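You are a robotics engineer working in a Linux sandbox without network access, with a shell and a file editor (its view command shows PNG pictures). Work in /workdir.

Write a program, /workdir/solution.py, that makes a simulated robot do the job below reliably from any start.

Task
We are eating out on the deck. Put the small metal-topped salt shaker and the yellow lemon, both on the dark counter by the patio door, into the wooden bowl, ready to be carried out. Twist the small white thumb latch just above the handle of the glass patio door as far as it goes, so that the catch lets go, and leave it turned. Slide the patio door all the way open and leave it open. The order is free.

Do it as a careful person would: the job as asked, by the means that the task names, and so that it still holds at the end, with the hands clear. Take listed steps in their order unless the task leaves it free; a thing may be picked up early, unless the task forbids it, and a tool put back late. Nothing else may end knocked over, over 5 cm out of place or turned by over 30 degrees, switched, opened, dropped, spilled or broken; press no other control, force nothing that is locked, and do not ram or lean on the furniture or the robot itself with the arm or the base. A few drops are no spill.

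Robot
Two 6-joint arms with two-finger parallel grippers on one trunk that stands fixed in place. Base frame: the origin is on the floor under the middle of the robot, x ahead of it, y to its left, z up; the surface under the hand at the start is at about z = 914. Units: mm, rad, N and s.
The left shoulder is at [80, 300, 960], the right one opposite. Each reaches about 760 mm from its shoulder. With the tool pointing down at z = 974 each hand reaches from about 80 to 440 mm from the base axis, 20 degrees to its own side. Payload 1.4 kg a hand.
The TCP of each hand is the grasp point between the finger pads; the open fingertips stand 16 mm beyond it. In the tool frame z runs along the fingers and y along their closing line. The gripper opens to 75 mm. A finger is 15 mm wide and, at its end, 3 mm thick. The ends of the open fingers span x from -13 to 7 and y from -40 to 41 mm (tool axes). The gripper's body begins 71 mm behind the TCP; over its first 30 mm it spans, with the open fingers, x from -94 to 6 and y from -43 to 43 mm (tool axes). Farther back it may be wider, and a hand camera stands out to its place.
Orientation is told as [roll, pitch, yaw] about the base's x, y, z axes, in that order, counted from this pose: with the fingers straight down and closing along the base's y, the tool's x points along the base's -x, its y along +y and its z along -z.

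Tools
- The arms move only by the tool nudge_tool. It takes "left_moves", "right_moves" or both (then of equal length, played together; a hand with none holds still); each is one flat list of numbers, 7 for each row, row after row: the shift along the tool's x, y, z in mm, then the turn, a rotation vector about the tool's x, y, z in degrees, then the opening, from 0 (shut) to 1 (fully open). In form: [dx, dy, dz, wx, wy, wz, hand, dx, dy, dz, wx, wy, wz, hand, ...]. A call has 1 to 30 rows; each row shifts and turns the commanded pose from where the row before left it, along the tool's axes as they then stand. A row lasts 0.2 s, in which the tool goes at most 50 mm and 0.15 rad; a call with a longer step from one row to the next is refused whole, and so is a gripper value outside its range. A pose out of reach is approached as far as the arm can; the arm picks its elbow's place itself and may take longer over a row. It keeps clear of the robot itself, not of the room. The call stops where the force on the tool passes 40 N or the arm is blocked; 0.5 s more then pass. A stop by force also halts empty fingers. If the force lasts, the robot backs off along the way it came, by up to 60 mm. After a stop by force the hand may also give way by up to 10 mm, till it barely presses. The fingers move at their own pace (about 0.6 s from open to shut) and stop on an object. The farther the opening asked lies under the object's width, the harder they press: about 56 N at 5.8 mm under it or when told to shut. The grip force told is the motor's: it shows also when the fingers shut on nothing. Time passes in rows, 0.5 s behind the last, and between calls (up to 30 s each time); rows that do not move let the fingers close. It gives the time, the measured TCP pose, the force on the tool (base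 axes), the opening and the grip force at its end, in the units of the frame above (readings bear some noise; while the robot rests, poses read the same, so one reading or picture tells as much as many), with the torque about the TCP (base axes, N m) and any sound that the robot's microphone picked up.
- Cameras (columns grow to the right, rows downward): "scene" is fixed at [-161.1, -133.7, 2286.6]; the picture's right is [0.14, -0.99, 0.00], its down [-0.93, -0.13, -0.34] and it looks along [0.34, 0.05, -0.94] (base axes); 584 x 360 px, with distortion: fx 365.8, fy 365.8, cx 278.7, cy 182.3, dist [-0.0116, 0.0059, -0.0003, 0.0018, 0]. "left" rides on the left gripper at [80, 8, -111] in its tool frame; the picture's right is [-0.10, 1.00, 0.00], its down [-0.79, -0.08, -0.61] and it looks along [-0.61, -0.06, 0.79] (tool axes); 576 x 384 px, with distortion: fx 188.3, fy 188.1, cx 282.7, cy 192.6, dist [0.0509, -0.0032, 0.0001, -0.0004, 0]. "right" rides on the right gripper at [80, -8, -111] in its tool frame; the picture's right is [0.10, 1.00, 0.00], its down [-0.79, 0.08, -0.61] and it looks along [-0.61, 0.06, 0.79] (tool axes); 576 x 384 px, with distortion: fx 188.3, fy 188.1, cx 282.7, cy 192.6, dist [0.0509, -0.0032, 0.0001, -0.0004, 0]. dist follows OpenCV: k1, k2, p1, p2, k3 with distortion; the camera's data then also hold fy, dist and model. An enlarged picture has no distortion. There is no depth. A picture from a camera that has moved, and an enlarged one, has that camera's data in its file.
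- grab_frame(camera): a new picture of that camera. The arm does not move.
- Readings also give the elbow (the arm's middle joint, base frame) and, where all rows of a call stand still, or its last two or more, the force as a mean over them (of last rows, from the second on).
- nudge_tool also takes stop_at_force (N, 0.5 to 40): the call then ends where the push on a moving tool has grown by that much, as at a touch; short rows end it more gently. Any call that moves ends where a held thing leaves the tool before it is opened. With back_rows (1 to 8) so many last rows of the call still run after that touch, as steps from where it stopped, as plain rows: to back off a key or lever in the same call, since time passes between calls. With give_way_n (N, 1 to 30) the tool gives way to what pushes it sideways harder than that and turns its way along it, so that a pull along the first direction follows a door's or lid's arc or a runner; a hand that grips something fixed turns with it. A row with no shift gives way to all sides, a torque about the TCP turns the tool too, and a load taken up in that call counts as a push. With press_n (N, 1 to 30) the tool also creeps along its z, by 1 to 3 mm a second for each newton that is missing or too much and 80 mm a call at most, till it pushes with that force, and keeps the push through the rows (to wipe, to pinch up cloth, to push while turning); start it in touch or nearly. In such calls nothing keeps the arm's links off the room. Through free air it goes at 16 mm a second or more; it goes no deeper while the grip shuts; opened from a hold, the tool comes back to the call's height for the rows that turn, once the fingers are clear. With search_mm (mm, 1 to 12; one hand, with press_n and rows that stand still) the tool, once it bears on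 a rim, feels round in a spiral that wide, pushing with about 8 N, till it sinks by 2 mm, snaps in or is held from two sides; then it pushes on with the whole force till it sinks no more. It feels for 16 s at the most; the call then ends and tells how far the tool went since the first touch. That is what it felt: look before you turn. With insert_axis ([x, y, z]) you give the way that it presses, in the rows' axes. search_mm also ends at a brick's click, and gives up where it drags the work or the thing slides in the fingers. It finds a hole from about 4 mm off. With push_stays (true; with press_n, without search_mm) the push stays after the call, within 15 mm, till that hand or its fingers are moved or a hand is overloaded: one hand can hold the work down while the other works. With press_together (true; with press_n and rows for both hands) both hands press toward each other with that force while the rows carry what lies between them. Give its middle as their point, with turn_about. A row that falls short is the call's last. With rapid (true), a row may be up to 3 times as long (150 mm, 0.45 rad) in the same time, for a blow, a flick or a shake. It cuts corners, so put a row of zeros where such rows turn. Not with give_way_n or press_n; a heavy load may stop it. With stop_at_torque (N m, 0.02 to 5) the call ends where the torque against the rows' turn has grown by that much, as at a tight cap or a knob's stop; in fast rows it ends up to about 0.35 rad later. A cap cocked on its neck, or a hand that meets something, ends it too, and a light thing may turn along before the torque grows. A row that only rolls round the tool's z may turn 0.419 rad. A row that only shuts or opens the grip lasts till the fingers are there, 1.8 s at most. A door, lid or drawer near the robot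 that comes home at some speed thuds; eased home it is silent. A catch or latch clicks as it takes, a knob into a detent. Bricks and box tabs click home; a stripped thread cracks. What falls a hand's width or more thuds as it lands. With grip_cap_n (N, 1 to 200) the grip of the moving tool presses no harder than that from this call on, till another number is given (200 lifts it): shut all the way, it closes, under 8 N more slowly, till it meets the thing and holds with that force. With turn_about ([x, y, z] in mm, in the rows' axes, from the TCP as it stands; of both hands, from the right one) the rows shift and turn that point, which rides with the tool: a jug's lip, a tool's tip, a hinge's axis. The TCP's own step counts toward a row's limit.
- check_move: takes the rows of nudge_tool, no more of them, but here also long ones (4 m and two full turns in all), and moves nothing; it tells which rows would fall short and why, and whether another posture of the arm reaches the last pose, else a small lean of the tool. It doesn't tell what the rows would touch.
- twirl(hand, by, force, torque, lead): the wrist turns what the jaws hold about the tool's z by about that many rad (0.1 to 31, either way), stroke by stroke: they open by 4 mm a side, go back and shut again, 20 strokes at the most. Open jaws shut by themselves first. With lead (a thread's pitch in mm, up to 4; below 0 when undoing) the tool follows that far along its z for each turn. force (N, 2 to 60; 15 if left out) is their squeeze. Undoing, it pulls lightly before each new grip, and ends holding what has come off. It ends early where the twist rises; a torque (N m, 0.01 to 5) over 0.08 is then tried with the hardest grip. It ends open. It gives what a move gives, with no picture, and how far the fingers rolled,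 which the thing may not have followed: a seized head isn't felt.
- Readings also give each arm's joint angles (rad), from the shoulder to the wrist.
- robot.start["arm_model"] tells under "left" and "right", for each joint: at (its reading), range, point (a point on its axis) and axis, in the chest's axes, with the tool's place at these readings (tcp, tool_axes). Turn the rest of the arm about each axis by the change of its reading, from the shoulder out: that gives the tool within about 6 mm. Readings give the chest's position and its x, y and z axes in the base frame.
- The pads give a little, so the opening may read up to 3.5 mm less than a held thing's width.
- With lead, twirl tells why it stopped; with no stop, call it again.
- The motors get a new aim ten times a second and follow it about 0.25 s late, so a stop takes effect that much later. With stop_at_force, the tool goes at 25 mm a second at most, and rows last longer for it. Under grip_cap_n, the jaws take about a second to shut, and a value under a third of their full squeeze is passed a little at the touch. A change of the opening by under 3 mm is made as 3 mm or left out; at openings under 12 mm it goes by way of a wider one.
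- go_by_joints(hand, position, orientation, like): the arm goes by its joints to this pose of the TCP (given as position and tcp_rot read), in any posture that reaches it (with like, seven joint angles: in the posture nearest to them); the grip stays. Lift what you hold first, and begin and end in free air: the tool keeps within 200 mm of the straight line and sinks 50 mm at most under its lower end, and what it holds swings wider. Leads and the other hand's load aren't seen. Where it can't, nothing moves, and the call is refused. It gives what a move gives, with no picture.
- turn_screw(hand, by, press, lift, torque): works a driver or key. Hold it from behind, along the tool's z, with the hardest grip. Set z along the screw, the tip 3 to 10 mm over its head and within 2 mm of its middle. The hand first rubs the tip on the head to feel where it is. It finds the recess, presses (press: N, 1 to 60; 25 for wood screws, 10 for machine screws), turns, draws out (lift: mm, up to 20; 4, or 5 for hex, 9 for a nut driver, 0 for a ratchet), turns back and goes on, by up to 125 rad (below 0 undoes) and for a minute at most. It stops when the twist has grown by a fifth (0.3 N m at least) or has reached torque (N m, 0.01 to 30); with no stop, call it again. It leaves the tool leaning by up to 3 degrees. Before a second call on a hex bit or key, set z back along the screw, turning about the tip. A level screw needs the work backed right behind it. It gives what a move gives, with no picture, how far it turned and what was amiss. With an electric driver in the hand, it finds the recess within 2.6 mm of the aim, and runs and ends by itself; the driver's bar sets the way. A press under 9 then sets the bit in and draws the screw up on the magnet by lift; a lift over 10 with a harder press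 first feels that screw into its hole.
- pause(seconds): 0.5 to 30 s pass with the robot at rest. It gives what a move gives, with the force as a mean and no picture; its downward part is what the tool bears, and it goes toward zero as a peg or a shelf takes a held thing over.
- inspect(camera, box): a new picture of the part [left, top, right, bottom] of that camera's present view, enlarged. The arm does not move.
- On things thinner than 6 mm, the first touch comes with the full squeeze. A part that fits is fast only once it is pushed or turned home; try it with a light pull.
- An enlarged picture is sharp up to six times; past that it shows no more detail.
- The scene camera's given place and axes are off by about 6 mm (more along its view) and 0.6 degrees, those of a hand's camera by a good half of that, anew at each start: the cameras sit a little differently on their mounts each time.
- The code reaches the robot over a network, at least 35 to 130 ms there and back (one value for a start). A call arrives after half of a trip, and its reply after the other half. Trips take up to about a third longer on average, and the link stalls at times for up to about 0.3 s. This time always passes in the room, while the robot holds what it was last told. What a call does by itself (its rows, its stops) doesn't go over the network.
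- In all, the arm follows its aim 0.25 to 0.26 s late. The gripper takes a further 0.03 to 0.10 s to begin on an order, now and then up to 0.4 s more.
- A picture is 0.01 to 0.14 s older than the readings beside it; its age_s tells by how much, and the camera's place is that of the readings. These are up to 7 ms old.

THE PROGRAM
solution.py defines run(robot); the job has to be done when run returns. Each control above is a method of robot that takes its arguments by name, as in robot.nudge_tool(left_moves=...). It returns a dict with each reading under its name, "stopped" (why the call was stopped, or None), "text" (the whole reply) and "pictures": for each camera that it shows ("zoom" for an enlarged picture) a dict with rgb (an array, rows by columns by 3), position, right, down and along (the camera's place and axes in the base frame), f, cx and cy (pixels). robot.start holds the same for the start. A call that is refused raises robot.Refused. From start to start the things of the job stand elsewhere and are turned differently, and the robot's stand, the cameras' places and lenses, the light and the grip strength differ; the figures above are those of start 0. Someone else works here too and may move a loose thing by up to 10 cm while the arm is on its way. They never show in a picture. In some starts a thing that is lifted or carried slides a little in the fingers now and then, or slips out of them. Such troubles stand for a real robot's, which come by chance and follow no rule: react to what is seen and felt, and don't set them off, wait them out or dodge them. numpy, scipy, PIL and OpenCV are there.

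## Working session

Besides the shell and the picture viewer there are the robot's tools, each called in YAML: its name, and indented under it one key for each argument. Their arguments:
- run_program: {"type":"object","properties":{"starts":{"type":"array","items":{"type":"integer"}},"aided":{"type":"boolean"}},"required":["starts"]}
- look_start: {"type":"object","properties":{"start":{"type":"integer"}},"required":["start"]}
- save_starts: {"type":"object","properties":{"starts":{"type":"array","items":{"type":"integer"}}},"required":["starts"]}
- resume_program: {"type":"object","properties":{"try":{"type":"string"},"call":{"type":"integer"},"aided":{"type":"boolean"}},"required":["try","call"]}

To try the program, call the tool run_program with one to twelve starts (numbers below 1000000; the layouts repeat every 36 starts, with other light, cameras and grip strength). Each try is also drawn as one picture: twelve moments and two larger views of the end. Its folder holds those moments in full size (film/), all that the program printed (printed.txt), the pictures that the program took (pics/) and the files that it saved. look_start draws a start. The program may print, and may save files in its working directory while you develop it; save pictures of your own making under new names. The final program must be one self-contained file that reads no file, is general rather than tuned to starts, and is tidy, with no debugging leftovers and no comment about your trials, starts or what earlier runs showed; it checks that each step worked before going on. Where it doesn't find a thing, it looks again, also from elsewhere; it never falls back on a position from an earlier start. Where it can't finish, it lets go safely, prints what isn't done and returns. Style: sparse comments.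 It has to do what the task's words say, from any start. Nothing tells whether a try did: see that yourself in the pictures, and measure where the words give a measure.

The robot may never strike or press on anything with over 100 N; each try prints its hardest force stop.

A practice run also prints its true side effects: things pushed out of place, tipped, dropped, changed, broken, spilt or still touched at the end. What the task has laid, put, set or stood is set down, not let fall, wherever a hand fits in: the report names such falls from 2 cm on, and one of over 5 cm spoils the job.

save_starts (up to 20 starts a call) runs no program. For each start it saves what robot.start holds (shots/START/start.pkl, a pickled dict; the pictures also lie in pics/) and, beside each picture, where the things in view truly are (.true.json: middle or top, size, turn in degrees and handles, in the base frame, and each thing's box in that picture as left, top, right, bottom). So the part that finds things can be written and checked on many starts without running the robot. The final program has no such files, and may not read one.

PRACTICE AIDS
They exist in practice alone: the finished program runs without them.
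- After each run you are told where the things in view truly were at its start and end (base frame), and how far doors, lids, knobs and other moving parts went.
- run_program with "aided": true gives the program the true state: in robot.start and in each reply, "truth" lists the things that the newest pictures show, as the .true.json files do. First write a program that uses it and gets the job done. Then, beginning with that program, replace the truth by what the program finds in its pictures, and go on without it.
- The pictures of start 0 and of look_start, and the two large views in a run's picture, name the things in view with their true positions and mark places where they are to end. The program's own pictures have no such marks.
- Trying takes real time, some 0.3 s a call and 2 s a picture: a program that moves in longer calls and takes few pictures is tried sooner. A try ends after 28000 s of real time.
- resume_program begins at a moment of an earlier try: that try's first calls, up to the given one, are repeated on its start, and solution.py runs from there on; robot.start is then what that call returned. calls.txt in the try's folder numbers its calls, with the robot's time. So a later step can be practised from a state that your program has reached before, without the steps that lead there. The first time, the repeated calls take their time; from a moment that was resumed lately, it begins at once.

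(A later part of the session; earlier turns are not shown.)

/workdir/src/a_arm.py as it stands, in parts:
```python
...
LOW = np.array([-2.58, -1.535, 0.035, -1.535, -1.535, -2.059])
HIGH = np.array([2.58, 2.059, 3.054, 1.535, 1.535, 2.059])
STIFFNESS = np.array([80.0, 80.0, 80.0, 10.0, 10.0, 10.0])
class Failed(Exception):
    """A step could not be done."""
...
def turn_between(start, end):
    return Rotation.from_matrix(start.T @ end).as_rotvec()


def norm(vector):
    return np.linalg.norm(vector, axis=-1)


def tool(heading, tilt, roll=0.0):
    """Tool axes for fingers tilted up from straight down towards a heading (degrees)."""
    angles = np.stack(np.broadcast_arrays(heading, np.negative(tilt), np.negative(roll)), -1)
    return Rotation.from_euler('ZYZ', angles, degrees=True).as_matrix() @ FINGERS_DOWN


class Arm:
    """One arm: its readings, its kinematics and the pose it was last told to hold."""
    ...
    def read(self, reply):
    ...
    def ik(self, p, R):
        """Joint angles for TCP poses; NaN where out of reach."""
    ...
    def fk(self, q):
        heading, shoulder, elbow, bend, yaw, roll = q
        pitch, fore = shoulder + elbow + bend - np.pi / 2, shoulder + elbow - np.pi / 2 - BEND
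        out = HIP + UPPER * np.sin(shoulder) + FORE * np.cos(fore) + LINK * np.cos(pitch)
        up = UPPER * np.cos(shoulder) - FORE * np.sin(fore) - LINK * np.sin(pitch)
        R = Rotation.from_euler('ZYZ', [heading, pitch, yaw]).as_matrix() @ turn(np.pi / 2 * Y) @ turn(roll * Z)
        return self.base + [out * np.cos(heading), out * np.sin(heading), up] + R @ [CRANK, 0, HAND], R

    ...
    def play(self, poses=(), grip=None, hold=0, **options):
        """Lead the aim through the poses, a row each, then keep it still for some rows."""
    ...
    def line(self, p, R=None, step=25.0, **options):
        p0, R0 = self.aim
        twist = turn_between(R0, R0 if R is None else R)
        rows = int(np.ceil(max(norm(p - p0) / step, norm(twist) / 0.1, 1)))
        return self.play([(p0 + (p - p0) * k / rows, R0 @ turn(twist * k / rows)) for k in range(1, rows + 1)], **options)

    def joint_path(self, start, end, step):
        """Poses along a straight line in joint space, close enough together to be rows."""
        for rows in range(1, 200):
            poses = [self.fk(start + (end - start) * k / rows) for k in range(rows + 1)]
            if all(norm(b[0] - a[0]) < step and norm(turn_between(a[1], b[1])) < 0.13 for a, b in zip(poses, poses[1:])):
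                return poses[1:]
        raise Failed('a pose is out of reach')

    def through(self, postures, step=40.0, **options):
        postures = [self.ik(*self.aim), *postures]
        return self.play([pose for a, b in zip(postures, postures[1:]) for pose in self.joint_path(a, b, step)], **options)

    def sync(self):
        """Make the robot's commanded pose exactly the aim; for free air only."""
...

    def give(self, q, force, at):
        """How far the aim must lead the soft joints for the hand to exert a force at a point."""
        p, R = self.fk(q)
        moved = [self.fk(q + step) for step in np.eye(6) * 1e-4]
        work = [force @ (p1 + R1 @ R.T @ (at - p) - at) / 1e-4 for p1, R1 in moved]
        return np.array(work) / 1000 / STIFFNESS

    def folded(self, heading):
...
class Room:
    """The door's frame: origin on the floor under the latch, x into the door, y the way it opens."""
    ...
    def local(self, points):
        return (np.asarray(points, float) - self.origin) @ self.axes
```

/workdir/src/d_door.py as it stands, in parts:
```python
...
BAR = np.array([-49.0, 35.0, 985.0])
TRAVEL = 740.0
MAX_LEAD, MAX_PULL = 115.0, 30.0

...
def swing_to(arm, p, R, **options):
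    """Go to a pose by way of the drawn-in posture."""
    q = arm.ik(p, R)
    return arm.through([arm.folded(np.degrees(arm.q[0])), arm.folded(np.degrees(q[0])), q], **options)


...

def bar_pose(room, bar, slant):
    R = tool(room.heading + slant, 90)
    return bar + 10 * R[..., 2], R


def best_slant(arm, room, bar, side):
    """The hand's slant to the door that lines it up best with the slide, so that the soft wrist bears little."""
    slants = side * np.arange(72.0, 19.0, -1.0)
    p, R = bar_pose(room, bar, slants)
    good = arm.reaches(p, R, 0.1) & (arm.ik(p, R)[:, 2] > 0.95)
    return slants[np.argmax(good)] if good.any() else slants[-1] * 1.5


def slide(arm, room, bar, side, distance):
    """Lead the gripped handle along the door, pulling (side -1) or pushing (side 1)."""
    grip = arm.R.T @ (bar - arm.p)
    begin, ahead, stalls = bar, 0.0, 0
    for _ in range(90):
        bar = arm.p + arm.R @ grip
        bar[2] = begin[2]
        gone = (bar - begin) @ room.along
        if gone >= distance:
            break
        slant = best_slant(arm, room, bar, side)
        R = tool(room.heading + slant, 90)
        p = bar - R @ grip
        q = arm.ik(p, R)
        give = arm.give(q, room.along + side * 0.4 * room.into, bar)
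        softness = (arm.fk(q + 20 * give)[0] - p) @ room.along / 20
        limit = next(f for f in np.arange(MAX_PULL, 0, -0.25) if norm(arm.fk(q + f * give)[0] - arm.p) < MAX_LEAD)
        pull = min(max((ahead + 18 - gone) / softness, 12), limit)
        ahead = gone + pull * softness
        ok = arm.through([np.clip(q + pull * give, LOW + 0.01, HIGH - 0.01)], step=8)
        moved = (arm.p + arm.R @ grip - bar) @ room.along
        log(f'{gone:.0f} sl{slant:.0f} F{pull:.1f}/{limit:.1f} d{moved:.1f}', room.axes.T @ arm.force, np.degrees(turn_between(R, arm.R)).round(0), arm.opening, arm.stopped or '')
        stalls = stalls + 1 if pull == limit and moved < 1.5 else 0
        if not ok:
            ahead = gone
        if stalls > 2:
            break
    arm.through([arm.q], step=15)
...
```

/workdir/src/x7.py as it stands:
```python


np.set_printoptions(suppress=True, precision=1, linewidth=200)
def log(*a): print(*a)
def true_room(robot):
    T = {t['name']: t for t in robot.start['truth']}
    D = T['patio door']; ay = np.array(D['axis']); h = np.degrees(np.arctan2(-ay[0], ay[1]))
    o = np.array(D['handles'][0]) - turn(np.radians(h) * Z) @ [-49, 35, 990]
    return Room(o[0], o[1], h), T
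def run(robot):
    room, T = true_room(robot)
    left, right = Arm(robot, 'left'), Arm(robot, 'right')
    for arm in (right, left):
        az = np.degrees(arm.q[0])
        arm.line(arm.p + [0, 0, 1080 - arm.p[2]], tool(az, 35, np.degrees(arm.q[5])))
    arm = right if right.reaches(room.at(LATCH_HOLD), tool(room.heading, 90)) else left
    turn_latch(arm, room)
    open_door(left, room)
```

run_program:
  starts: [4,2,17]
  aided: true

```text
start 4: the program ran to its end; ended at 304 s after 209 calls; force stops 1, the hardest at 40 N; side effects: patio door was not taken as far as it goes; picture: runs/027_start4/film.png
truly, at the start (base frame, mm): salt shaker middle [383.0, -540.0, 958.0], turned -157.0 degrees; wooden bowl middle [166.0, -670.0, 970.0], turned 48.0 degrees; lemon middle [413.0, -734.0, 942.0], turned -18.0 degrees; patio door latch middle [671.0, -102.0, 1132.0], turned to -0.0 degrees (shut 0.0, open 50.0); patio door middle [698.0, 297.0, 993.0], slid to 0.0 (shut 0.0, open 740.0)
truly, at the end (base frame, mm): salt shaker middle [383.0, -540.0, 958.0], turned -157.0 degrees; wooden bowl middle [166.0, -670.0, 970.0], turned 48.0 degrees; lemon middle [413.0, -734.0, 942.0], turned -18.0 degrees; patio door latch middle [671.0, 151.0, 1141.0], turned to 49.9 degrees (shut 0.0, open 50.0); patio door middle [698.0, 554.0, 993.0], slid to 256.3 (shut 0.0, open 740.0)
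truly, parts that move: patio door latch turns from 0 (shut) to 50 (open) degrees: -0 at the start, -0 to 50 on the way, 49.9 at the end; patio door slides from 0 (shut) to 740 (open) mm: 0 at the start, 0 to 256.3 on the way, 256.3 at the end
sl57 F18.6/24.8 d1.5 [ -6.6 -20.3   1.6] [1. 0. 5.] 17.3 
13 sl57 F22.1/24.8 d-7.1 [-3.1 -1.2  0.1] [ 2. -0.  5.] 17.3 stopped in row 3 (left hand): the arm was blocked (hand on something outside); the commanded pose is now the measured one
6 sl56 F12.0/24.5 d4.5 [ -2.1 -13.6   2. ] [0. 0. 5.] 17.3 
11 sl57 F15.0/24.8 d1.6 [  5.  -20.7   2.3] [1. 0. 5.] 17.3 
12 sl57 F18.6/24.8 d1.6 [ -5.8 -19.5   3.6] [1. 0. 5.] 17.3 
14 sl57 F22.1/24.8 d-7.5 [-0.1 -2.4 -1. ] [3. 0. 5.] 17.3 stopped in row 3 (left hand): the arm was blocked (hand on something outside); the commanded pose is now the measured one
7 sl56 F12.0/24.5 d4.4 [  5.9 -16.9   2. ] [1. 0. 5.] 17.3 
11 sl57 F15.0/24.8 d1.9 [ -7.  -15.4   1.5] [1. 0. 5.] 17.3 
13 sl57 F18.5/24.8 d1.4 [ -7.2 -20.    1.4] [1. 0. 5.] 17.3 
14 sl57 F22.1/24.8 d-7.4 [-3.4 -1.4  0.4] [2. 0. 5.] 17.3 stopped in row 3 (left hand): the arm was blocked (hand on something outside); the commanded pose is now the measured one
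7 sl56 F12.0/24.5 d4.7 [ -3.4 -14.3   1. ] [1. 1. 5.] 17.3 
12 sl57 F15.0/24.8 d1.4 [ -3.7 -18.7   2. ] [1. 0. 5.] 17.3 
13 sl57 F18.5/24.8 d1.5 [ -3.7 -20.8   1.3] [1. 0. 5.] 17.3 
14 sl57 F22.1/24.8 d-7.4 [-0.9 -2.2  0.9] [2. 0. 5.] 16.9 stopped in row 3 (left hand): the arm was blocked (hand on something outside); the commanded pose is now the measured one
7 sl56 F12.0/24.5 d4.4 [ -2.2 -14.7   3.4] [0. 0. 5.] 17.3 
11 sl57 F15.0/24.8 d1.8 [ -2.2 -17.7   2.1] [1. 0. 5.] 17.3 
13 sl57 F18.5/24.8 d1.7 [ -6.  -20.6   3.1] [1. 0. 5.] 17.3 
15 sl57 F22.0/24.8 d-7.1 [ 1.2 -2.2  0.3] [2. 0. 5.] 16.9 stopped in row 3 (left hand): the arm was blocked (hand on something outside); the commanded pose is now the measured one
8 sl57 F12.0/24.5 d4.5 [ -3.3 -12.3   1.8] [1. 0. 5.] 16.9 
12 sl57 F14.9/24.8 d1.6 [  1.7 -20.4   2.6] [1. 0. 5.] 17.3 
14 sl57 F18.5/24.8 d1.3 [ -3.9 -20.5   2.5] [1. 1. 5.] 17.3 
15 sl57 F22.1/24.8 d-7.3 [ 1.1 -2.3  0.4] [2. 1. 5.] 16.9 stopped in row 3 (left hand): the arm was blocked (hand on something outside); the commanded pose is now the measured one
8 sl57 F12.0/24.5 d4.6 [ -6.3 -12.5   1.4] [1. 0. 5.] 16.9 
13 sl57 F14.9/24.8 d2.0 [  0.9 -19.6   2.3] [ 1. -0.  5.] 16.9 
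15 sl57 F18.4/24.8 d1.5 [ -1.1 -23.1   2.4] [1. 0. 5.] 17.3 
16 sl57 F21.9/24.8 d-7.4 [-1.4 -2.2 -0.3] [2. 0. 5.] 16.9 stopped in row 3 (left hand): the arm was blocked (hand on something outside); the commanded pose is now the measured one
9 sl57 F12.0/24.5 d4.4 [ -1.8 -14.5   1.7] [1. 0. 5.] 16.9 
end [-39.3 297.8 989.5]

start 2: the program crashed; ended at 62 s after 33 calls; force stops 0; side effects: patio door was not taken as far as it goes; picture: runs/027_start2/film.png
truly, at the start (base frame, mm): salt shaker middle [431.0, -607.0, 958.0], turned -53.0 degrees; wooden bowl middle [187.0, -656.0, 970.0], turned 88.0 degrees; lemon middle [476.0, -781.0, 942.0], turned 85.0 degrees; patio door latch middle [721.0, -152.0, 1132.0], turned to -0.0 degrees (shut 0.0, open 50.0); patio door middle [748.0, 247.0, 993.0], slid to 0.0 (shut 0.0, open 740.0)
truly, at the end (base frame, mm): salt shaker middle [431.0, -607.0, 958.0], turned -53.0 degrees; wooden bowl middle [187.0, -656.0, 970.0], turned 88.0 degrees; lemon middle [476.0, -781.0, 942.0], turned 85.0 degrees; patio door latch middle [721.0, -155.0, 1141.0], turned to 48.9 degrees (shut 0.0, open 50.0); patio door middle [748.0, 248.0, 993.0], slid to 0.3 (shut 0.0, open 740.0)
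truly, parts that move: patio door latch turns from 0 (shut) to 50 (open) degrees: -0 at the start, -0 to 50 on the way, 48.9 at the end; patio door slides from 0 (shut) to 740 (open) mm: 0 at the start, 0 to 0.3 on the way, 0.3 at the end
touch [ -20.7    1.2 1126.1] [-7.2 -1.6 -1.3] None
latch 12.1 [  0.    0.1 -51.5] [ 1.3  0.3 -0.4] True None
bar 17.4 [-37.8  34.7 991.1] [-40.3  30.  985. ]
0 sl-30 F12.0/18.5 d7.6 [  3.5 -10.2   1.6] [-1. -0.  4.] 16.9 
8 sl-30 F13.7/18.5 d1.1 [  6.8 -15.6  -0.1] [-0.  0.  4.] 16.7 
9 sl-30 F16.6/18.2 d-3.3 [-6.5  5.8 -0.7] [ 2. -0.  6.] 16.1 stopped in row 3 (left hand): the arm was blocked (hand on something outside); the commanded pose is now the measured one
5 sl-30 F12.0/18.5 d3.5 [ 10.8 -15.6   0.2] [1. 0. 6.] 16.1 
9 sl-30 F14.5/18.2 d1.4 [ 14.4 -19.6  -0.1] [ 1. -0.  5.] 16.3 
10 sl-30 F17.4/18.2 d0.9 [ 17.3 -23.8   0.3] [ 1. -0.  5.] 16.3 
11 sl-30 F18.2/18.2 d0.4 [ 17.  -24.   -0.8] [ 1. -0.  5.] 16.3 
12 sl-30 F18.2/18.2 d-0.0 [ 17.  -23.6   0.8] [ 1. -0.  5.] 16.3 
12 sl-30 F18.2/18.2 d0.0 [ 16.6 -23.5   1.2] [ 1. -0.  5.] 16.3 
bar 0.0 [-46.8  62.1 994. ] [-36.1  50.1 990.5] [-3.4  2.   1.5]
Traceback (most recent call last):
  File "solution.py", line 297, in run
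    open_door(left, room)
    ~~~~~~~~~^^^^^^^^^^^^
  File "solution.py", line 275, in open_door
    bar = slide(arm, room, bar, 1, TRAVEL + 40 - (bar - shut) @ room.along)
  File "solution.py", line 241, in slide
    limit = next(f for f in np.arange(MAX_PULL, 0, -0.25) if norm(arm.fk(q + f * give)[0] - arm.p) < MAX_LEAD)
StopIteration

start 17: the program ran to its end; ended at 72 s after 44 calls; force stops 0; side effects: patio door was not taken as far as it goes; picture: runs/027_start17/film.png
truly, at the start (base frame, mm): salt shaker middle [601.0, -99.0, 958.0], turned 49.0 degrees; wooden bowl middle [515.0, -315.0, 970.0], turned -28.0 degrees; lemon middle [723.0, -201.0, 942.0], turned -114.0 degrees; patio door latch middle [546.0, 402.0, 1132.0], turned to -0.0 degrees (shut 0.0, open 50.0); patio door middle [283.0, 704.0, 993.0], slid to 0.0 (shut 0.0, open 740.0)
truly, at the end (base frame, mm): salt shaker middle [601.0, -99.0, 958.0], turned 49.0 degrees; wooden bowl middle [515.0, -315.0, 970.0], turned -28.0 degrees; lemon middle [723.0, -201.0, 942.0], turned -114.0 degrees; patio door latch middle [543.0, 405.0, 1141.0], turned to 50.0 degrees (shut 0.0, open 50.0); patio door middle [278.0, 709.0, 993.0], slid to 7.4 (shut 0.0, open 740.0)
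truly, parts that move: patio door latch turns from 0 (shut) to 50 (open) degrees: -0 at the start, -0 to 50 on the way, 50 at the end; patio door slides from 0 (shut) to 740 (open) mm: 0 at the start, 0 to 7.4 on the way, 7.4 at the end
touch [ -13.5    0.8 1120. ] [-8.3 -2.3 -2.9] None
latch 12.7 [  2.    0.8 -51.8] [ 1.1  0.6 -0.6] True None
bar 14.2 [-48.2  25.5 985.8] [-45.9  25.5 985. ]
0 sl-72 F13.7/30.0 d3.5 [  7.1 -10.3   1.2] [ 0. -0.  0.] 14.2 
4 sl-72 F24.6/30.0 d2.2 [ 11.1 -23.   -0.5] [-0.  0.  0.] 14.2 
6 sl-72 F30.0/30.0 d2.9 [  8.1 -25.    3.1] [-0.  0.  0.] 14.2 
9 sl-72 F30.0/30.0 d2.1 [  8.9 -25.9   0.9] [ 0. -0.  0.] 14.2 
11 sl-72 F30.0/30.0 d1.1 [  8.9 -27.2   2.3] [-0. -0.  0.] 14.2 
12 sl-72 F30.0/30.0 d1.3 [  9.1 -26.1   0.6] [0. 0. 0.] 14.2 
13 sl-72 F30.0/30.0 d0.6 [ 10.7 -26.9   0.8] [0. 0. 0.] 14.2 
bar 18.2 [-40.4  48.6 987.4] [-42.1  48.9 985.9] [-1.1  1.3  1.1]
0 sl29 F12.0/29.5 d5.5 [-5.4 -8.8 -0.2] [-1. -0. -1.] 18.2 
6 sl30 F15.4/30.0 d1.1 [ -5.7 -15.6   0. ] [ 0.  0. -1.] 18.2 
7 sl30 F19.7/30.0 d1.4 [-11.1 -19.3  -0.3] [ 0. -0. -1.] 18.2 
8 sl31 F24.3/30.0 d1.1 [-16.1 -20.5   1.5] [ 1. -0. -0.] 18.2 
9 sl31 F28.6/30.0 d1.4 [-21.6 -23.3  -0.3] [ 1. -0. -0.] 18.2 
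11 sl31 F30.0/30.0 d0.3 [-21.9 -25.7   0.3] [ 1.  0. -0.] 18.2 
11 sl31 F30.0/30.0 d0.1 [-21.9 -27.3   0.3] [ 1.  0. -0.] 18.2 
11 sl31 F30.0/30.0 d-0.1 [-20.6 -25.9   0. ] [ 1.  0. -0.] 18.2 
end [-47.4  46.3 987.4]
```

```bash
cd /workdir; head -75 runs/027_start4/printed.txt | cut -c1-130
```

```text
touch [ -14.7   -0.3 1126.5] [-8.9 -3.9 -2.5] None
latch 11.9 [ -2.6  -0.6 -51.4] [1.3 0.3 0.2] True None
bar 14.8 [-46.3  27.5 990.5] [-45.9  25.5 985. ]
0 sl-72 F12.0/30.0 d6.2 [ 4.7 -9.8  1.3] [-2.  0. -5.] 14.8 
6 sl-72 F15.6/30.0 d1.4 [  1.7 -14.1   1.1] [-2.  0. -5.] 14.8 
8 sl-72 F20.9/30.0 d1.7 [  6.7 -20.1   1.1] [-2.  0. -5.] 14.8 
9 sl-72 F26.0/30.0 d1.7 [  7.4 -24.5   1. ] [-2.  0. -5.] 14.8 
11 sl-72 F30.0/30.0 d4.6 [  8.6 -26.1   2.1] [-1.  1. -5.] 14.8 
16 sl-72 F30.0/30.0 d3.1 [ 12.5 -28.4   1.6] [-1.  1. -5.] 14.8 
19 sl-72 F30.0/30.0 d4.0 [ 14.3 -28.4   1.7] [-0.  1. -5.] 14.8 
23 sl-72 F30.0/30.0 d3.7 [ 12.4 -28.    2.6] [-0.  1. -5.] 14.8 
26 sl-72 F30.0/30.0 d4.5 [ 14.  -27.6   2.3] [-0.  1. -5.] 14.8 
31 sl-72 F30.0/30.0 d-3.0 [-12.4   2.7   0.8] [ 0.  1. -6.] 14.8 stopped in row 1 (left hand): the force on the tool passed its li
28 sl-72 F12.0/30.0 d2.5 [ 13.7 -16.    1.8] [ 0.  1. -5.] 14.8 
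30 sl-72 F16.9/30.0 d1.5 [ 14.  -19.9   3.2] [-0.  1. -5.] 14.8 
32 sl-72 F22.0/30.0 d1.4 [ 12.9 -23.8   2.5] [-0.  1. -5.] 14.8 
33 sl-72 F27.2/30.0 d2.9 [  8.2 -26.8   2.7] [-1.  1. -5.] 14.8 
36 sl-72 F30.0/30.0 d4.7 [ 10.4 -28.    1.4] [-0.  1. -5.] 14.8 
41 sl-72 F30.0/30.0 d3.7 [ 11.8 -28.1   2.4] [ 0.  1. -5.] 14.8 
45 sl-72 F30.0/30.0 d5.5 [  7.  -26.8   1.6] [ 0.  1. -5.] 14.8 
50 sl-72 F30.0/30.0 d5.9 [ 13.  -27.8   2. ] [ 0.  1. -5.] 14.8 
56 sl-72 F30.0/30.0 d7.6 [ 12.4 -27.2   2.7] [ 0.  1. -5.] 14.8 
64 sl-72 F30.0/30.0 d7.3 [ 12.6 -26.4   2.5] [ 0.  1. -5.] 14.8 
71 sl-72 F30.0/30.0 d6.6 [ 13.5 -26.6   2.5] [ 0.  1. -5.] 14.8 
78 sl-72 F30.0/30.0 d6.9 [ 13.4 -27.8   2.6] [ 0.  1. -5.] 14.8 
84 sl-72 F30.0/30.0 d5.4 [ 13.2 -27.3   2.6] [ 0.  1. -5.] 14.8 
90 sl-72 F30.0/30.0 d5.9 [ 12.8 -28.    1.6] [ 0.  1. -5.] 14.8 
96 sl-72 F30.0/30.0 d6.3 [ 12.3 -26.3   3.8] [ 0.  1. -5.] 14.8 
102 sl-72 F30.0/30.0 d6.2 [ 13.6 -27.8   2.9] [ 0.  1. -5.] 14.8 
108 sl-72 F30.0/30.0 d5.4 [ 13.3 -27.7   1.8] [ 0.  1. -5.] 14.8 
114 sl-72 F30.0/30.0 d4.4 [ 14.7 -28.2   4.2] [ 0.  1. -5.] 14.8 
118 sl-72 F30.0/30.0 d6.9 [ 13.1 -26.8   1.9] [ 0.  1. -5.] 14.8 
125 sl-72 F30.0/30.0 d5.1 [ 11.2 -27.9   1.7] [ 0.  1. -5.] 14.8 
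130 sl-72 F30.0/30.0 d7.0 [ 13.6 -26.9   1.9] [ 0.  1. -5.] 14.8 
137 sl-72 F30.0/30.0 d5.6 [ 12.8 -27.9   1.9] [ 0.  1. -5.] 14.8 
143 sl-72 F30.0/30.0 d6.0 [ 12.4 -28.1   3. ] [ 0.  1. -5.] 14.8 
149 sl-72 F30.0/30.0 d6.1 [ 10.1 -26.5   2.3] [ 1.  1. -5.] 14.8 
155 sl-72 F30.0/30.0 d7.1 [ 15.1 -26.7   4.8] [ 0.  1. -5.] 14.8 
162 sl-72 F30.0/30.0 d6.5 [ 10.9 -28.    2.8] [ 0.  1. -5.] 14.8 
168 sl-72 F30.0/30.0 d-2.4 [ 1.3 -1.4 -0.6] [ 1.  1. -6.] 14.8 stopped in row 1 (left hand): the arm was blocked (hand on somethin
166 sl-72 F12.0/30.0 d3.2 [ 12.  -14.    2.4] [-0.  1. -5.] 14.8 
169 sl-72 F16.3/30.0 d1.5 [  9.4 -18.    1.7] [-1.  0. -5.] 14.8 
171 sl-72 F21.1/30.0 d1.7 [  9.9 -24.2   3.2] [-1.  0. -5.] 14.8 
172 sl-72 F25.8/30.0 d1.7 [ 13.5 -27.    1.9] [-1.  1. -5.] 14.8 
174 sl-72 F30.0/30.0 d13.4 [ 12.4 -26.1   2.2] [-1.  1. -5.] 14.8 
188 sl-72 F30.0/30.0 d1.1 [-4.4 -0.5  2. ] [-0.  0. -6.] 14.8 stopped in row 2 (left hand): the arm was blocked (hand on something
189 sl-72 F12.0/30.0 d2.8 [ 17.2 -13.2   1.1] [-0.  1. -5.] 14.8 
191 sl-72 F16.4/30.0 d1.7 [ 13.6 -17.2   2.3] [-1.  1. -5.] 14.8 
193 sl-72 F21.1/30.0 d1.9 [  9.2 -21.7   1.9] [-1.  1. -5.] 14.8 
195 sl-72 F25.7/30.0 d1.5 [  6.8 -26.7   2.2] [-1.  1. -5.] 14.8 
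197 sl-72 F30.0/30.0 d2.9 [-8.3 -1.7  1.6] [-1.  1. -5.] 14.8 stopped in row 3 (left hand): the arm was blocked (hand on something
199 sl-72 F12.0/30.0 d3.4 [  7.6 -12.8   2.9] [-1.  1. -5.] 14.8 
203 sl-72 F16.2/30.0 d1.4 [  8.6 -17.2   2.3] [-1.  1. -5.] 14.8 
204 sl-72 F21.0/30.0 d1.5 [ 10.  -21.9   2.6] [-1.  1. -5.] 14.8 
206 sl-72 F25.7/30.0 d1.9 [  7.8 -26.6   1.4] [-1.  1. -5.] 14.8 
208 sl-72 F30.0/30.0 d0.2 [-5.5 -0.2  1.1] [-1.  1. -5.] 14.8 stopped in row 3 (left hand): the arm was blocked (hand on something
208 sl-72 F12.0/30.0 d3.2 [  2.8 -12.1   0.9] [-1.  1. -5.] 14.8 
211 sl-72 F16.2/30.0 d1.7 [ 11.1 -19.7   2. ] [-1.  1. -5.] 14.8 
213 sl-72 F20.9/30.0 d1.4 [ 16.2 -22.9   3.1] [-1.  1. -5.] 14.8 
214 sl-72 F25.6/30.0 d2.1 [  7.4 -26.9   1.5] [-1.  1. -5.] 14.8 
216 sl-72 F30.0/30.0 d-0.6 [-6.   1.2  1.3] [-1.  1. -5.] 14.8 stopped in row 3 (left hand): the arm was blocked (hand on somethin
216 sl-72 F12.0/30.0 d3.3 [  5.8 -12.5   1.4] [-1.  1. -5.] 14.8 
219 sl-72 F16.2/30.0 d1.6 [  6.3 -18.4   2.4] [-1.  1. -5.] 14.8 
220 sl-72 F20.9/30.0 d1.5 [ 17.7 -21.2   1.2] [-1.  1. -5.] 14.8 
222 sl-72 F25.5/30.0 d2.1 [ 10.5 -26.3   1.1] [-2.  1. -5.] 14.8 
224 sl-72 F30.0/30.0 d0.8 [-0.5 -1.4 -0.3] [-1.  0. -5.] 14.8 stopped in row 3 (left hand): the arm was blocked (hand on something
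225 sl-72 F12.0/30.0 d2.7 [  9.6 -13.5   2.6] [-1.  1. -5.] 14.8 
228 sl-72 F16.4/30.0 d1.5 [  8.8 -17.4   2.4] [-1.  1. -5.] 14.8 
229 sl-72 F21.0/30.0 d1.9 [  6.  -22.2   2.7] [-2.  1. -5.] 14.8 
231 sl-72 F25.5/30.0 d1.7 [ 11.4 -27.3   2.3] [-2.  1. -5.] 14.8 
233 sl-72 F30.0/30.0 d1.9 [-2.8 -2.   1.3] [-1.  1. -5.] 14.8 stopped in row 3 (left hand): the arm was blocked (hand on something
235 sl-72 F12.0/30.0 d2.6 [  5.6 -12.8   1.6] [-1.  0. -5.] 14.8 
237 sl-72 F16.4/30.0 d1.8 [  6.7 -17.8   2. ] [-2.  1. -5.] 14.8 
239 sl-72 F20.9/30.0 d1.6 [  5.3 -23.3   2.2] [-2.  1. -5.] 14.8 
241 sl-72 F25.5/30.0 d1.5 [ 11.5 -26.5   2.4] [-2.  1. -5.] 14.8 
```

```bash
cd /workdir; sed -n 76,100p runs/027_start4/printed.txt | cut -c1-120; grep -n go_by runs/027_start4/calls.txt; sed -n '15,24p;100,116p' runs/027_start4/calls.txt | tr '\n' ';'
```

```text
242 sl-72 F30.0/30.0 d0.4 [-2.5 -1.7 -1. ] [-1.  1. -5.] 14.8 stopped in row 3 (left hand): the arm was blocked (hand on
242 sl-72 F12.0/30.0 d2.7 [  8.4 -12.2   3.3] [-1.  0. -5.] 14.8 
245 sl-72 F16.3/30.0 d1.8 [  8.2 -18.2   0.7] [-1.  1. -5.] 14.8 
247 sl-72 F20.8/30.0 d1.5 [  1.4 -22.5   0.9] [-1.  1. -5.] 14.8 
248 sl-72 F25.5/30.0 d2.0 [ 10.6 -26.4   2.5] [-2.  1. -5.] 14.8 
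250 sl-72 F29.9/30.0 d-2.3 [-4.9 -1.2  0.9] [-1.  0. -5.] 14.8 stopped in row 3 (left hand): the arm was blocked (hand o
248 sl-72 F12.0/30.0 d2.9 [  5.8 -13.7   2.9] [-1.  0. -5.] 14.8 
251 sl-72 F16.2/30.0 d1.7 [  9.4 -17.7   1.6] [-1.  1. -5.] 14.8 
253 sl-72 F20.8/30.0 d1.7 [  6.6 -23.    0.9] [-1.  1. -5.] 14.8 
254 sl-72 F25.3/30.0 d1.6 [  8.6 -26.3   1.5] [-1.  1. -5.] 14.8 
256 sl-72 F29.8/30.0 d-3.1 [ 0.2 -0.9  0.1] [-1.  1. -5.] 14.8 stopped in row 3 (left hand): the arm was blocked (hand o
253 sl-72 F12.0/30.0 d3.0 [  5.3 -13.3   2.3] [-1.  1. -5.] 14.8 
256 sl-72 F16.2/30.0 d1.8 [  9.  -17.7   3.5] [-2.  0. -5.] 14.8 
258 sl-72 F20.7/30.0 d1.7 [ 15.2 -21.1   1.2] [-1.  0. -5.] 14.8 
259 sl-72 F25.2/30.0 d1.4 [  5.5 -27.5   0.2] [-2.  1. -5.] 14.8 
261 sl-72 F29.8/30.0 d-4.0 [-7.9 -2.4 -0.2] [-1.  0. -5.] 14.8 stopped in row 3 (left hand): the arm was blocked (hand o
257 sl-72 F12.0/30.0 d3.6 [  6.6 -13.8   1.1] [-1.  1. -5.] 14.8 
260 sl-72 F16.0/30.0 d1.5 [  8.  -18.    2.7] [-1.  0. -5.] 14.8 
bar 17.3 [-36.5 297.1 988.4] [-46.3 301.7 989.8] [-3.6  2.2 -0.1]
0 sl56 F12.0/24.5 d5.1 [ -7.2 -10.7   0.8] [ 1. -1.  4.] 17.3 
5 sl56 F14.7/24.5 d1.7 [ -3.7 -16.8   0.8] [ 1. -0.  4.] 17.3 
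7 sl56 F18.2/24.5 d1.6 [  1.3 -21.1   2.5] [ 1. -0.  4.] 17.3 
8 sl57 F21.9/24.8 d1.7 [-12.9 -23.5  -0.2] [ 1. -0.  4.] 17.3 
10 sl57 F24.8/24.8 d-8.9 [-4.2  0.8 -0.5] [ 3. -0.  4.] 17.3 stopped in row 1 (left hand): the arm was blocked (hand on 
1 sl56 F12.0/24.5 d4.5 [ -2.8 -13.6   1. ] [0. 0. 4.] 17.3 
4:4 9.3 s go_by_joints
15:15 31.9 s go_by_joints
15 31.9 s go_by_joints;16 33.1 s nudge_tool;17 34.8 s nudge_tool;18 36.6 s nudge_tool;19 38.4 s nudge_tool;20 39.6 s nudge_tool;21 40.8 s nudge_tool;22 42.0 s nudge_tool;23 43.0 s nudge_tool;24 43.9 s nudge_tool;100 134.0 s nudge_tool;101 135.3 s nudge_tool;102 137.1 s nudge_tool;103 138.3 s nudge_tool;104 139.6 s nudge_tool;105 140.8 s nudge_tool;106 142.1 s nudge_tool;107 143.9 s nudge_tool;108 145.1 s nudge_tool;109 146.6 s nudge_tool;110 147.4 s nudge_tool;111 148.8 s nudge_tool;112 149.6 s nudge_tool;113 155.8 s nudge_tool;114 157.7 s nudge_tool;115 159.7 s nudge_tool;116 160.9 s nudge_tool;
```

```bash
cd /workdir; cat > src/x8.py <<'E'


np.set_printoptions(suppress=True, precision=1, linewidth=200)
def log(*a): print(*a)
def regrip(arm):
    arm.aim = arm.p, arm.R
    arm.play(grip=35, hold=2); arm.aim = arm.p, arm.R; arm.sync(); arm.play(grip=0, hold=3)
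def run(robot):
    room = Room(670, -94, 0); arm = Arm(robot, 'left'); arm.grip = 35
    regrip(arm)
    for name, pat in [('HL', [1, 0] * 5), ('HHL', [1, 1, 0] * 4), ('HHHL', [1, 1, 1, 0] * 3), ('HHHHL', [1, 1, 1, 1, 0] * 3)]:
        q = arm.q; p = arm.p.copy(); give = arm.give(q, room.along - 0.1 * room.into, arm.p - 10 * arm.R[:, 2])
        def at(lead): 
            f = next(f for f in np.arange(45, 0, -0.1) if norm(arm.fk(q + f * give)[0] - p) < lead)
            return f
        lo, hi = at(100), at(145)
        t0 = robot.pause(seconds=0.5)['t']
        poses = arm.joint_path(arm.ik(*arm.aim), q + lo * give, 30) + [arm.fk(q + (hi if x else lo) * give) for x in pat]
        n = len(poses) - len(pat)
        poses += arm.joint_path(q + lo * give, q, 40)
        arm.play(poses)
        log(name, n, round(lo, 1), round(hi, 1), 'moved', arm.p - p, arm.force, arm.stopped, arm.text.split('\n')[0], t0, len(poses))
        regrip(arm)
E
cat src/a_arm.py src/d_door.py src/x8.py > solution.py
```

```text
(no output)
```

resume_program:
  try: "027_start4"
  call: 112

```text
start 4: the program ran to its end; ended at 182 s after 23 calls; force stops 1, the hardest at 40 N; side effects: patio door is still touched; patio door was not taken as far as it goes; picture: runs/028_start4/film.png
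truly, at the start (base frame, mm): salt shaker middle [383.0, -540.0, 958.0], turned -157.0 degrees; wooden bowl middle [166.0, -670.0, 970.0], turned 48.0 degrees; lemon middle [413.0, -734.0, 942.0], turned -18.0 degrees; patio door latch middle [671.0, -102.0, 1132.0], turned to -0.0 degrees (shut 0.0, open 50.0); patio door middle [698.0, 297.0, 993.0], slid to 0.0 (shut 0.0, open 740.0)
truly, at the end (base frame, mm): salt shaker middle [383.0, -540.0, 958.0], turned -157.0 degrees; wooden bowl middle [166.0, -670.0, 970.0], turned 48.0 degrees; lemon middle [413.0, -734.0, 942.0], turned -18.0 degrees; patio door latch middle [671.0, 157.0, 1141.0], turned to 49.9 degrees (shut 0.0, open 50.0); patio door middle [698.0, 559.0, 993.0], slid to 262.0 (shut 0.0, open 740.0)
truly, parts that move: patio door latch turns from 0 (shut) to 50 (open) degrees: -0 at the start, -0 to 50 on the way, 49.9 at the end; patio door slides from 0 (shut) to 740 (open) mm: 0 at the start, 0 to 262 on the way, 262 at the end
HL 4 23.5 33.9 moved [-0.5  0.8  0.2] [-3.9  0.9 -0.2] None t: 158.2 154.2 17
HHL 4 23.4 33.7 moved [ 1.   4.1 -0.1] [-5.7 -2.8  1.4] stopped in row 7 (left hand): the arm was blocked (hand on something outside); the commanded pose is now the measured one t: 165.0 163.0 19
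HHHL 4 23.7 34.2 moved [ 0.1  3.8 -0.4] [-7.7 -3.7  1.5] stopped in row 7 (left hand): the arm was blocked (hand on something outside); the commanded pose is now the measured one t: 171.5 169.5 19
HHHHL 4 23.9 34.5 moved [-0.1  5.8  0.2] [-6.5 -2.9 -0.1] stopped in row 7 (left hand): the arm was blocked (hand on something outside); the commanded pose is now the measured one t: 178.1 176.1 22
```

```bash
cd /workdir
python3 - <<'E'
s=open('/workdir/src/a_arm.py').read()
s=s.replace('''    def give(self, q, force, at):
        """How far the aim must lead the soft joints for the hand to exert a force at a point."""
        p, R = self.fk(q)
        moved = [self.fk(q + step) for step in np.eye(6) * 1e-4]
        work = [force @ (p1 + R1 @ R.T @ (at - p) - at) / 1e-4 for p1, R1 in moved]
        return np.array(work) / 1000 / STIFFNESS
''','''    def give(self, q, at):
        """How far each soft joint's aim must lead it, per N of force at a point and per N m of torque."""
        p, R = self.fk(q)
        moved = [self.fk(q + step) for step in np.eye(6) * 1e-4]
        rates = [[*(p1 + R1 @ R.T @ (at - p) - at) / 1000, *R @ turn_between(R, R1)] for p1, R1 in moved]
        return np.array(rates) / 1e-4 / STIFFNESS[:, None]
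''')
open('/workdir/src/a_arm.py','w').write(s)
s=open('/workdir/src/d_door.py').read()
s=s[:s.index('def bar_pose')]
s=s.replace('MAX_LEAD, MAX_PULL = 115.0, 30.0','MAX_LEAD, MAX_FORCE = 115.0, 35.0')
s+='''def bar_pose(room, bar, slant):
    R = tool(room.heading + slant, 90)
    return bar + 10 * R[..., 2], R


def slant_of(arm, room):
    z = room.axes.T @ arm.R[:, 2]
    return np.degrees(np.arctan2(z[1], z[0]))


def best_slant(arm, room, bar, side):
    """The hand's slant to the door that lines it up best with the slide, so that the soft wrist bears little."""
    slants = side * np.arange(30.0, 75.0)
    q = arm.ik(*bar_pose(room, bar, slants))
    worth = abs(slants) - 120 * np.maximum(0.95 - q[:, 2], 0) - 1000 * np.maximum(abs(q[:, 4] - 0.11) - 1.38, 0)
    return slants[np.argmax(np.nan_to_num(worth, nan=-1e6))]


def strongest_pull(arm, room, q, bar, side, most):
    """The joint lead per newton along the track, and the newtons, that the arm can best keep up here."""
    give, best = arm.give(q, bar), (None, 0.0)

    def bearable(lead):
        p, R = arm.fk(q + lead)
        inside = np.all((q + lead > LOW + 0.005) & (q + lead < HIGH - 0.005))
        return inside and norm(p - arm.p) < MAX_LEAD and norm(turn_between(R, arm.R)) < 0.29

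    for twist in (0.0, -0.02, -0.04):
        for across in np.arange(0, 0.85, 0.1):
            lead = give @ np.r_[room.along + side * across * room.into, twist * Z]
            pull = best[1] + 0.25
            while pull * np.hypot(1, across) <= most and bearable(pull * lead):
                best, pull = (lead, pull, across, twist), pull + 0.25
    return best


def take_bar(arm, room, bar, slant):
    """With the open fingers round the bar, turn the hand to a slant and grip; gives the bar's place."""
    start = slant_of(arm, room)
    arm.line(*bar_pose(room, bar, start))
    arm.play([bar_pose(room, bar, s) for s in np.linspace(start, slant, int(abs(slant - start) / 6) + 2)[1:]])
    arm.sync()
    arm.play(grip=0, hold=4)
    log('bar', slant, arm.opening, room.local(arm.p), room.local(arm.aim[0]), slant_of(arm, room).round())
    if not 10 < arm.opening < 24:
        raise Failed('the handle is not in the grip')
    across = arm.R[:, 1] * [1, 1, 0]
    return bar + across * ((arm.p - bar) @ across)


def let_go(arm, grip):
    for _ in range(2):
        arm.through([arm.q], step=25)
    bar = arm.p + arm.R @ grip
    arm.play(grip=42, hold=3)
    return bar


def slide(arm, room, bar, side, until, end):
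    """Lead the gripped handle along its track, pulling (side -1) or pushing (side 1), while this grip serves."""
    grip, height = arm.R.T @ (bar - arm.p), arm.p[2]
    ahead, stalls, shake = 0.0, 0, 0.0
    for _ in range(150):
        bar = arm.p + arm.R @ grip
        y = room.local(bar)[1]
        slant = slant_of(arm, room)
        if y > until + 8 or abs(slant - best_slant(arm, room, bar, side)) > 14 or side < 0 and arm.q[4] < -1.42:
            break
        q = arm.ik(np.r_[arm.p[:2], height], tool(room.heading + slant, 90))
        lead, limit, across, twist = strongest_pull(arm, room, q, bar, side, MAX_FORCE)
        softness = (arm.fk(q + 20 * lead)[0] - arm.p) @ room.along / 20
        stride = 25 if y < end - 50 else 8
        pull = min(max((ahead + stride - y) / softness, 18), limit)
        ahead = y + pull * softness
        poses = arm.joint_path(arm.ik(*arm.aim), q + pull * lead, 15)
        if shake:
            poses += [arm.fk(np.clip(q + (pull + shake) * lead, LOW, HIGH)), poses[-1]] * 3
        ok = arm.play(poses, **({'rapid': True} if shake else {}))
        moved = room.local(arm.p + arm.R @ grip)[1] - y
        log(f'{y:.0f} s{slant:.0f} F{pull:.1f}/{limit:.1f}+{shake:.0f} k{across:.1f} m{twist * pull:.1f} d{moved:.1f}', (room.axes.T @ arm.force).round(), arm.opening, (arm.stopped or '')[:60])
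        stalls = stalls + 1 if pull == limit and moved < 2 else 0
        if not ok or stalls > 2 and y > end - 25:
            break
        if stalls > 1 and y < end - 25:
            shake, stalls = min(shake + 6, 2 * (MAX_FORCE - pull)), 0
        elif moved > 15:
            shake = max(shake - 6, 0)
    return let_go(arm, grip), stalls > 2


def open_door(arm, room):
    bar = room.at(BAR)
    p, R = bar_pose(room, bar, best_slant(arm, room, bar, -1))
    swing_to(arm, p - 90 * R[:, 2] - 40 * room.into, R, grip=42)
    arm.sync()
    arm.line(p - 50 * R[:, 2])
    arm.line(p, step=10)
    middle, end = room.local(arm.base)[1] - 10, BAR[1] + TRAVEL
    side = -1
    for _ in range(14):
        if side < 0 and room.local(bar)[1] > middle - 10:
            side = 1
            bar = take_bar(arm, room, bar, 0)
            arm.play(grip=42, hold=3)
        bar = take_bar(arm, room, bar, best_slant(arm, room, bar, side))
        bar, done = slide(arm, room, bar, side, middle if side < 0 else end + 50, end)
        if done:
            break
    log('end', room.local(bar))
    arm.line(arm.aim[0] - 60 * arm.aim[1][:, 2])
    arm.line(arm.aim[0] - 60 * room.into)
'''
open('/workdir/src/d_door.py','w').write(s)
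E
cat src/a_arm.py src/d_door.py src/x7.py > solution.py
```

```text
(no output)
```

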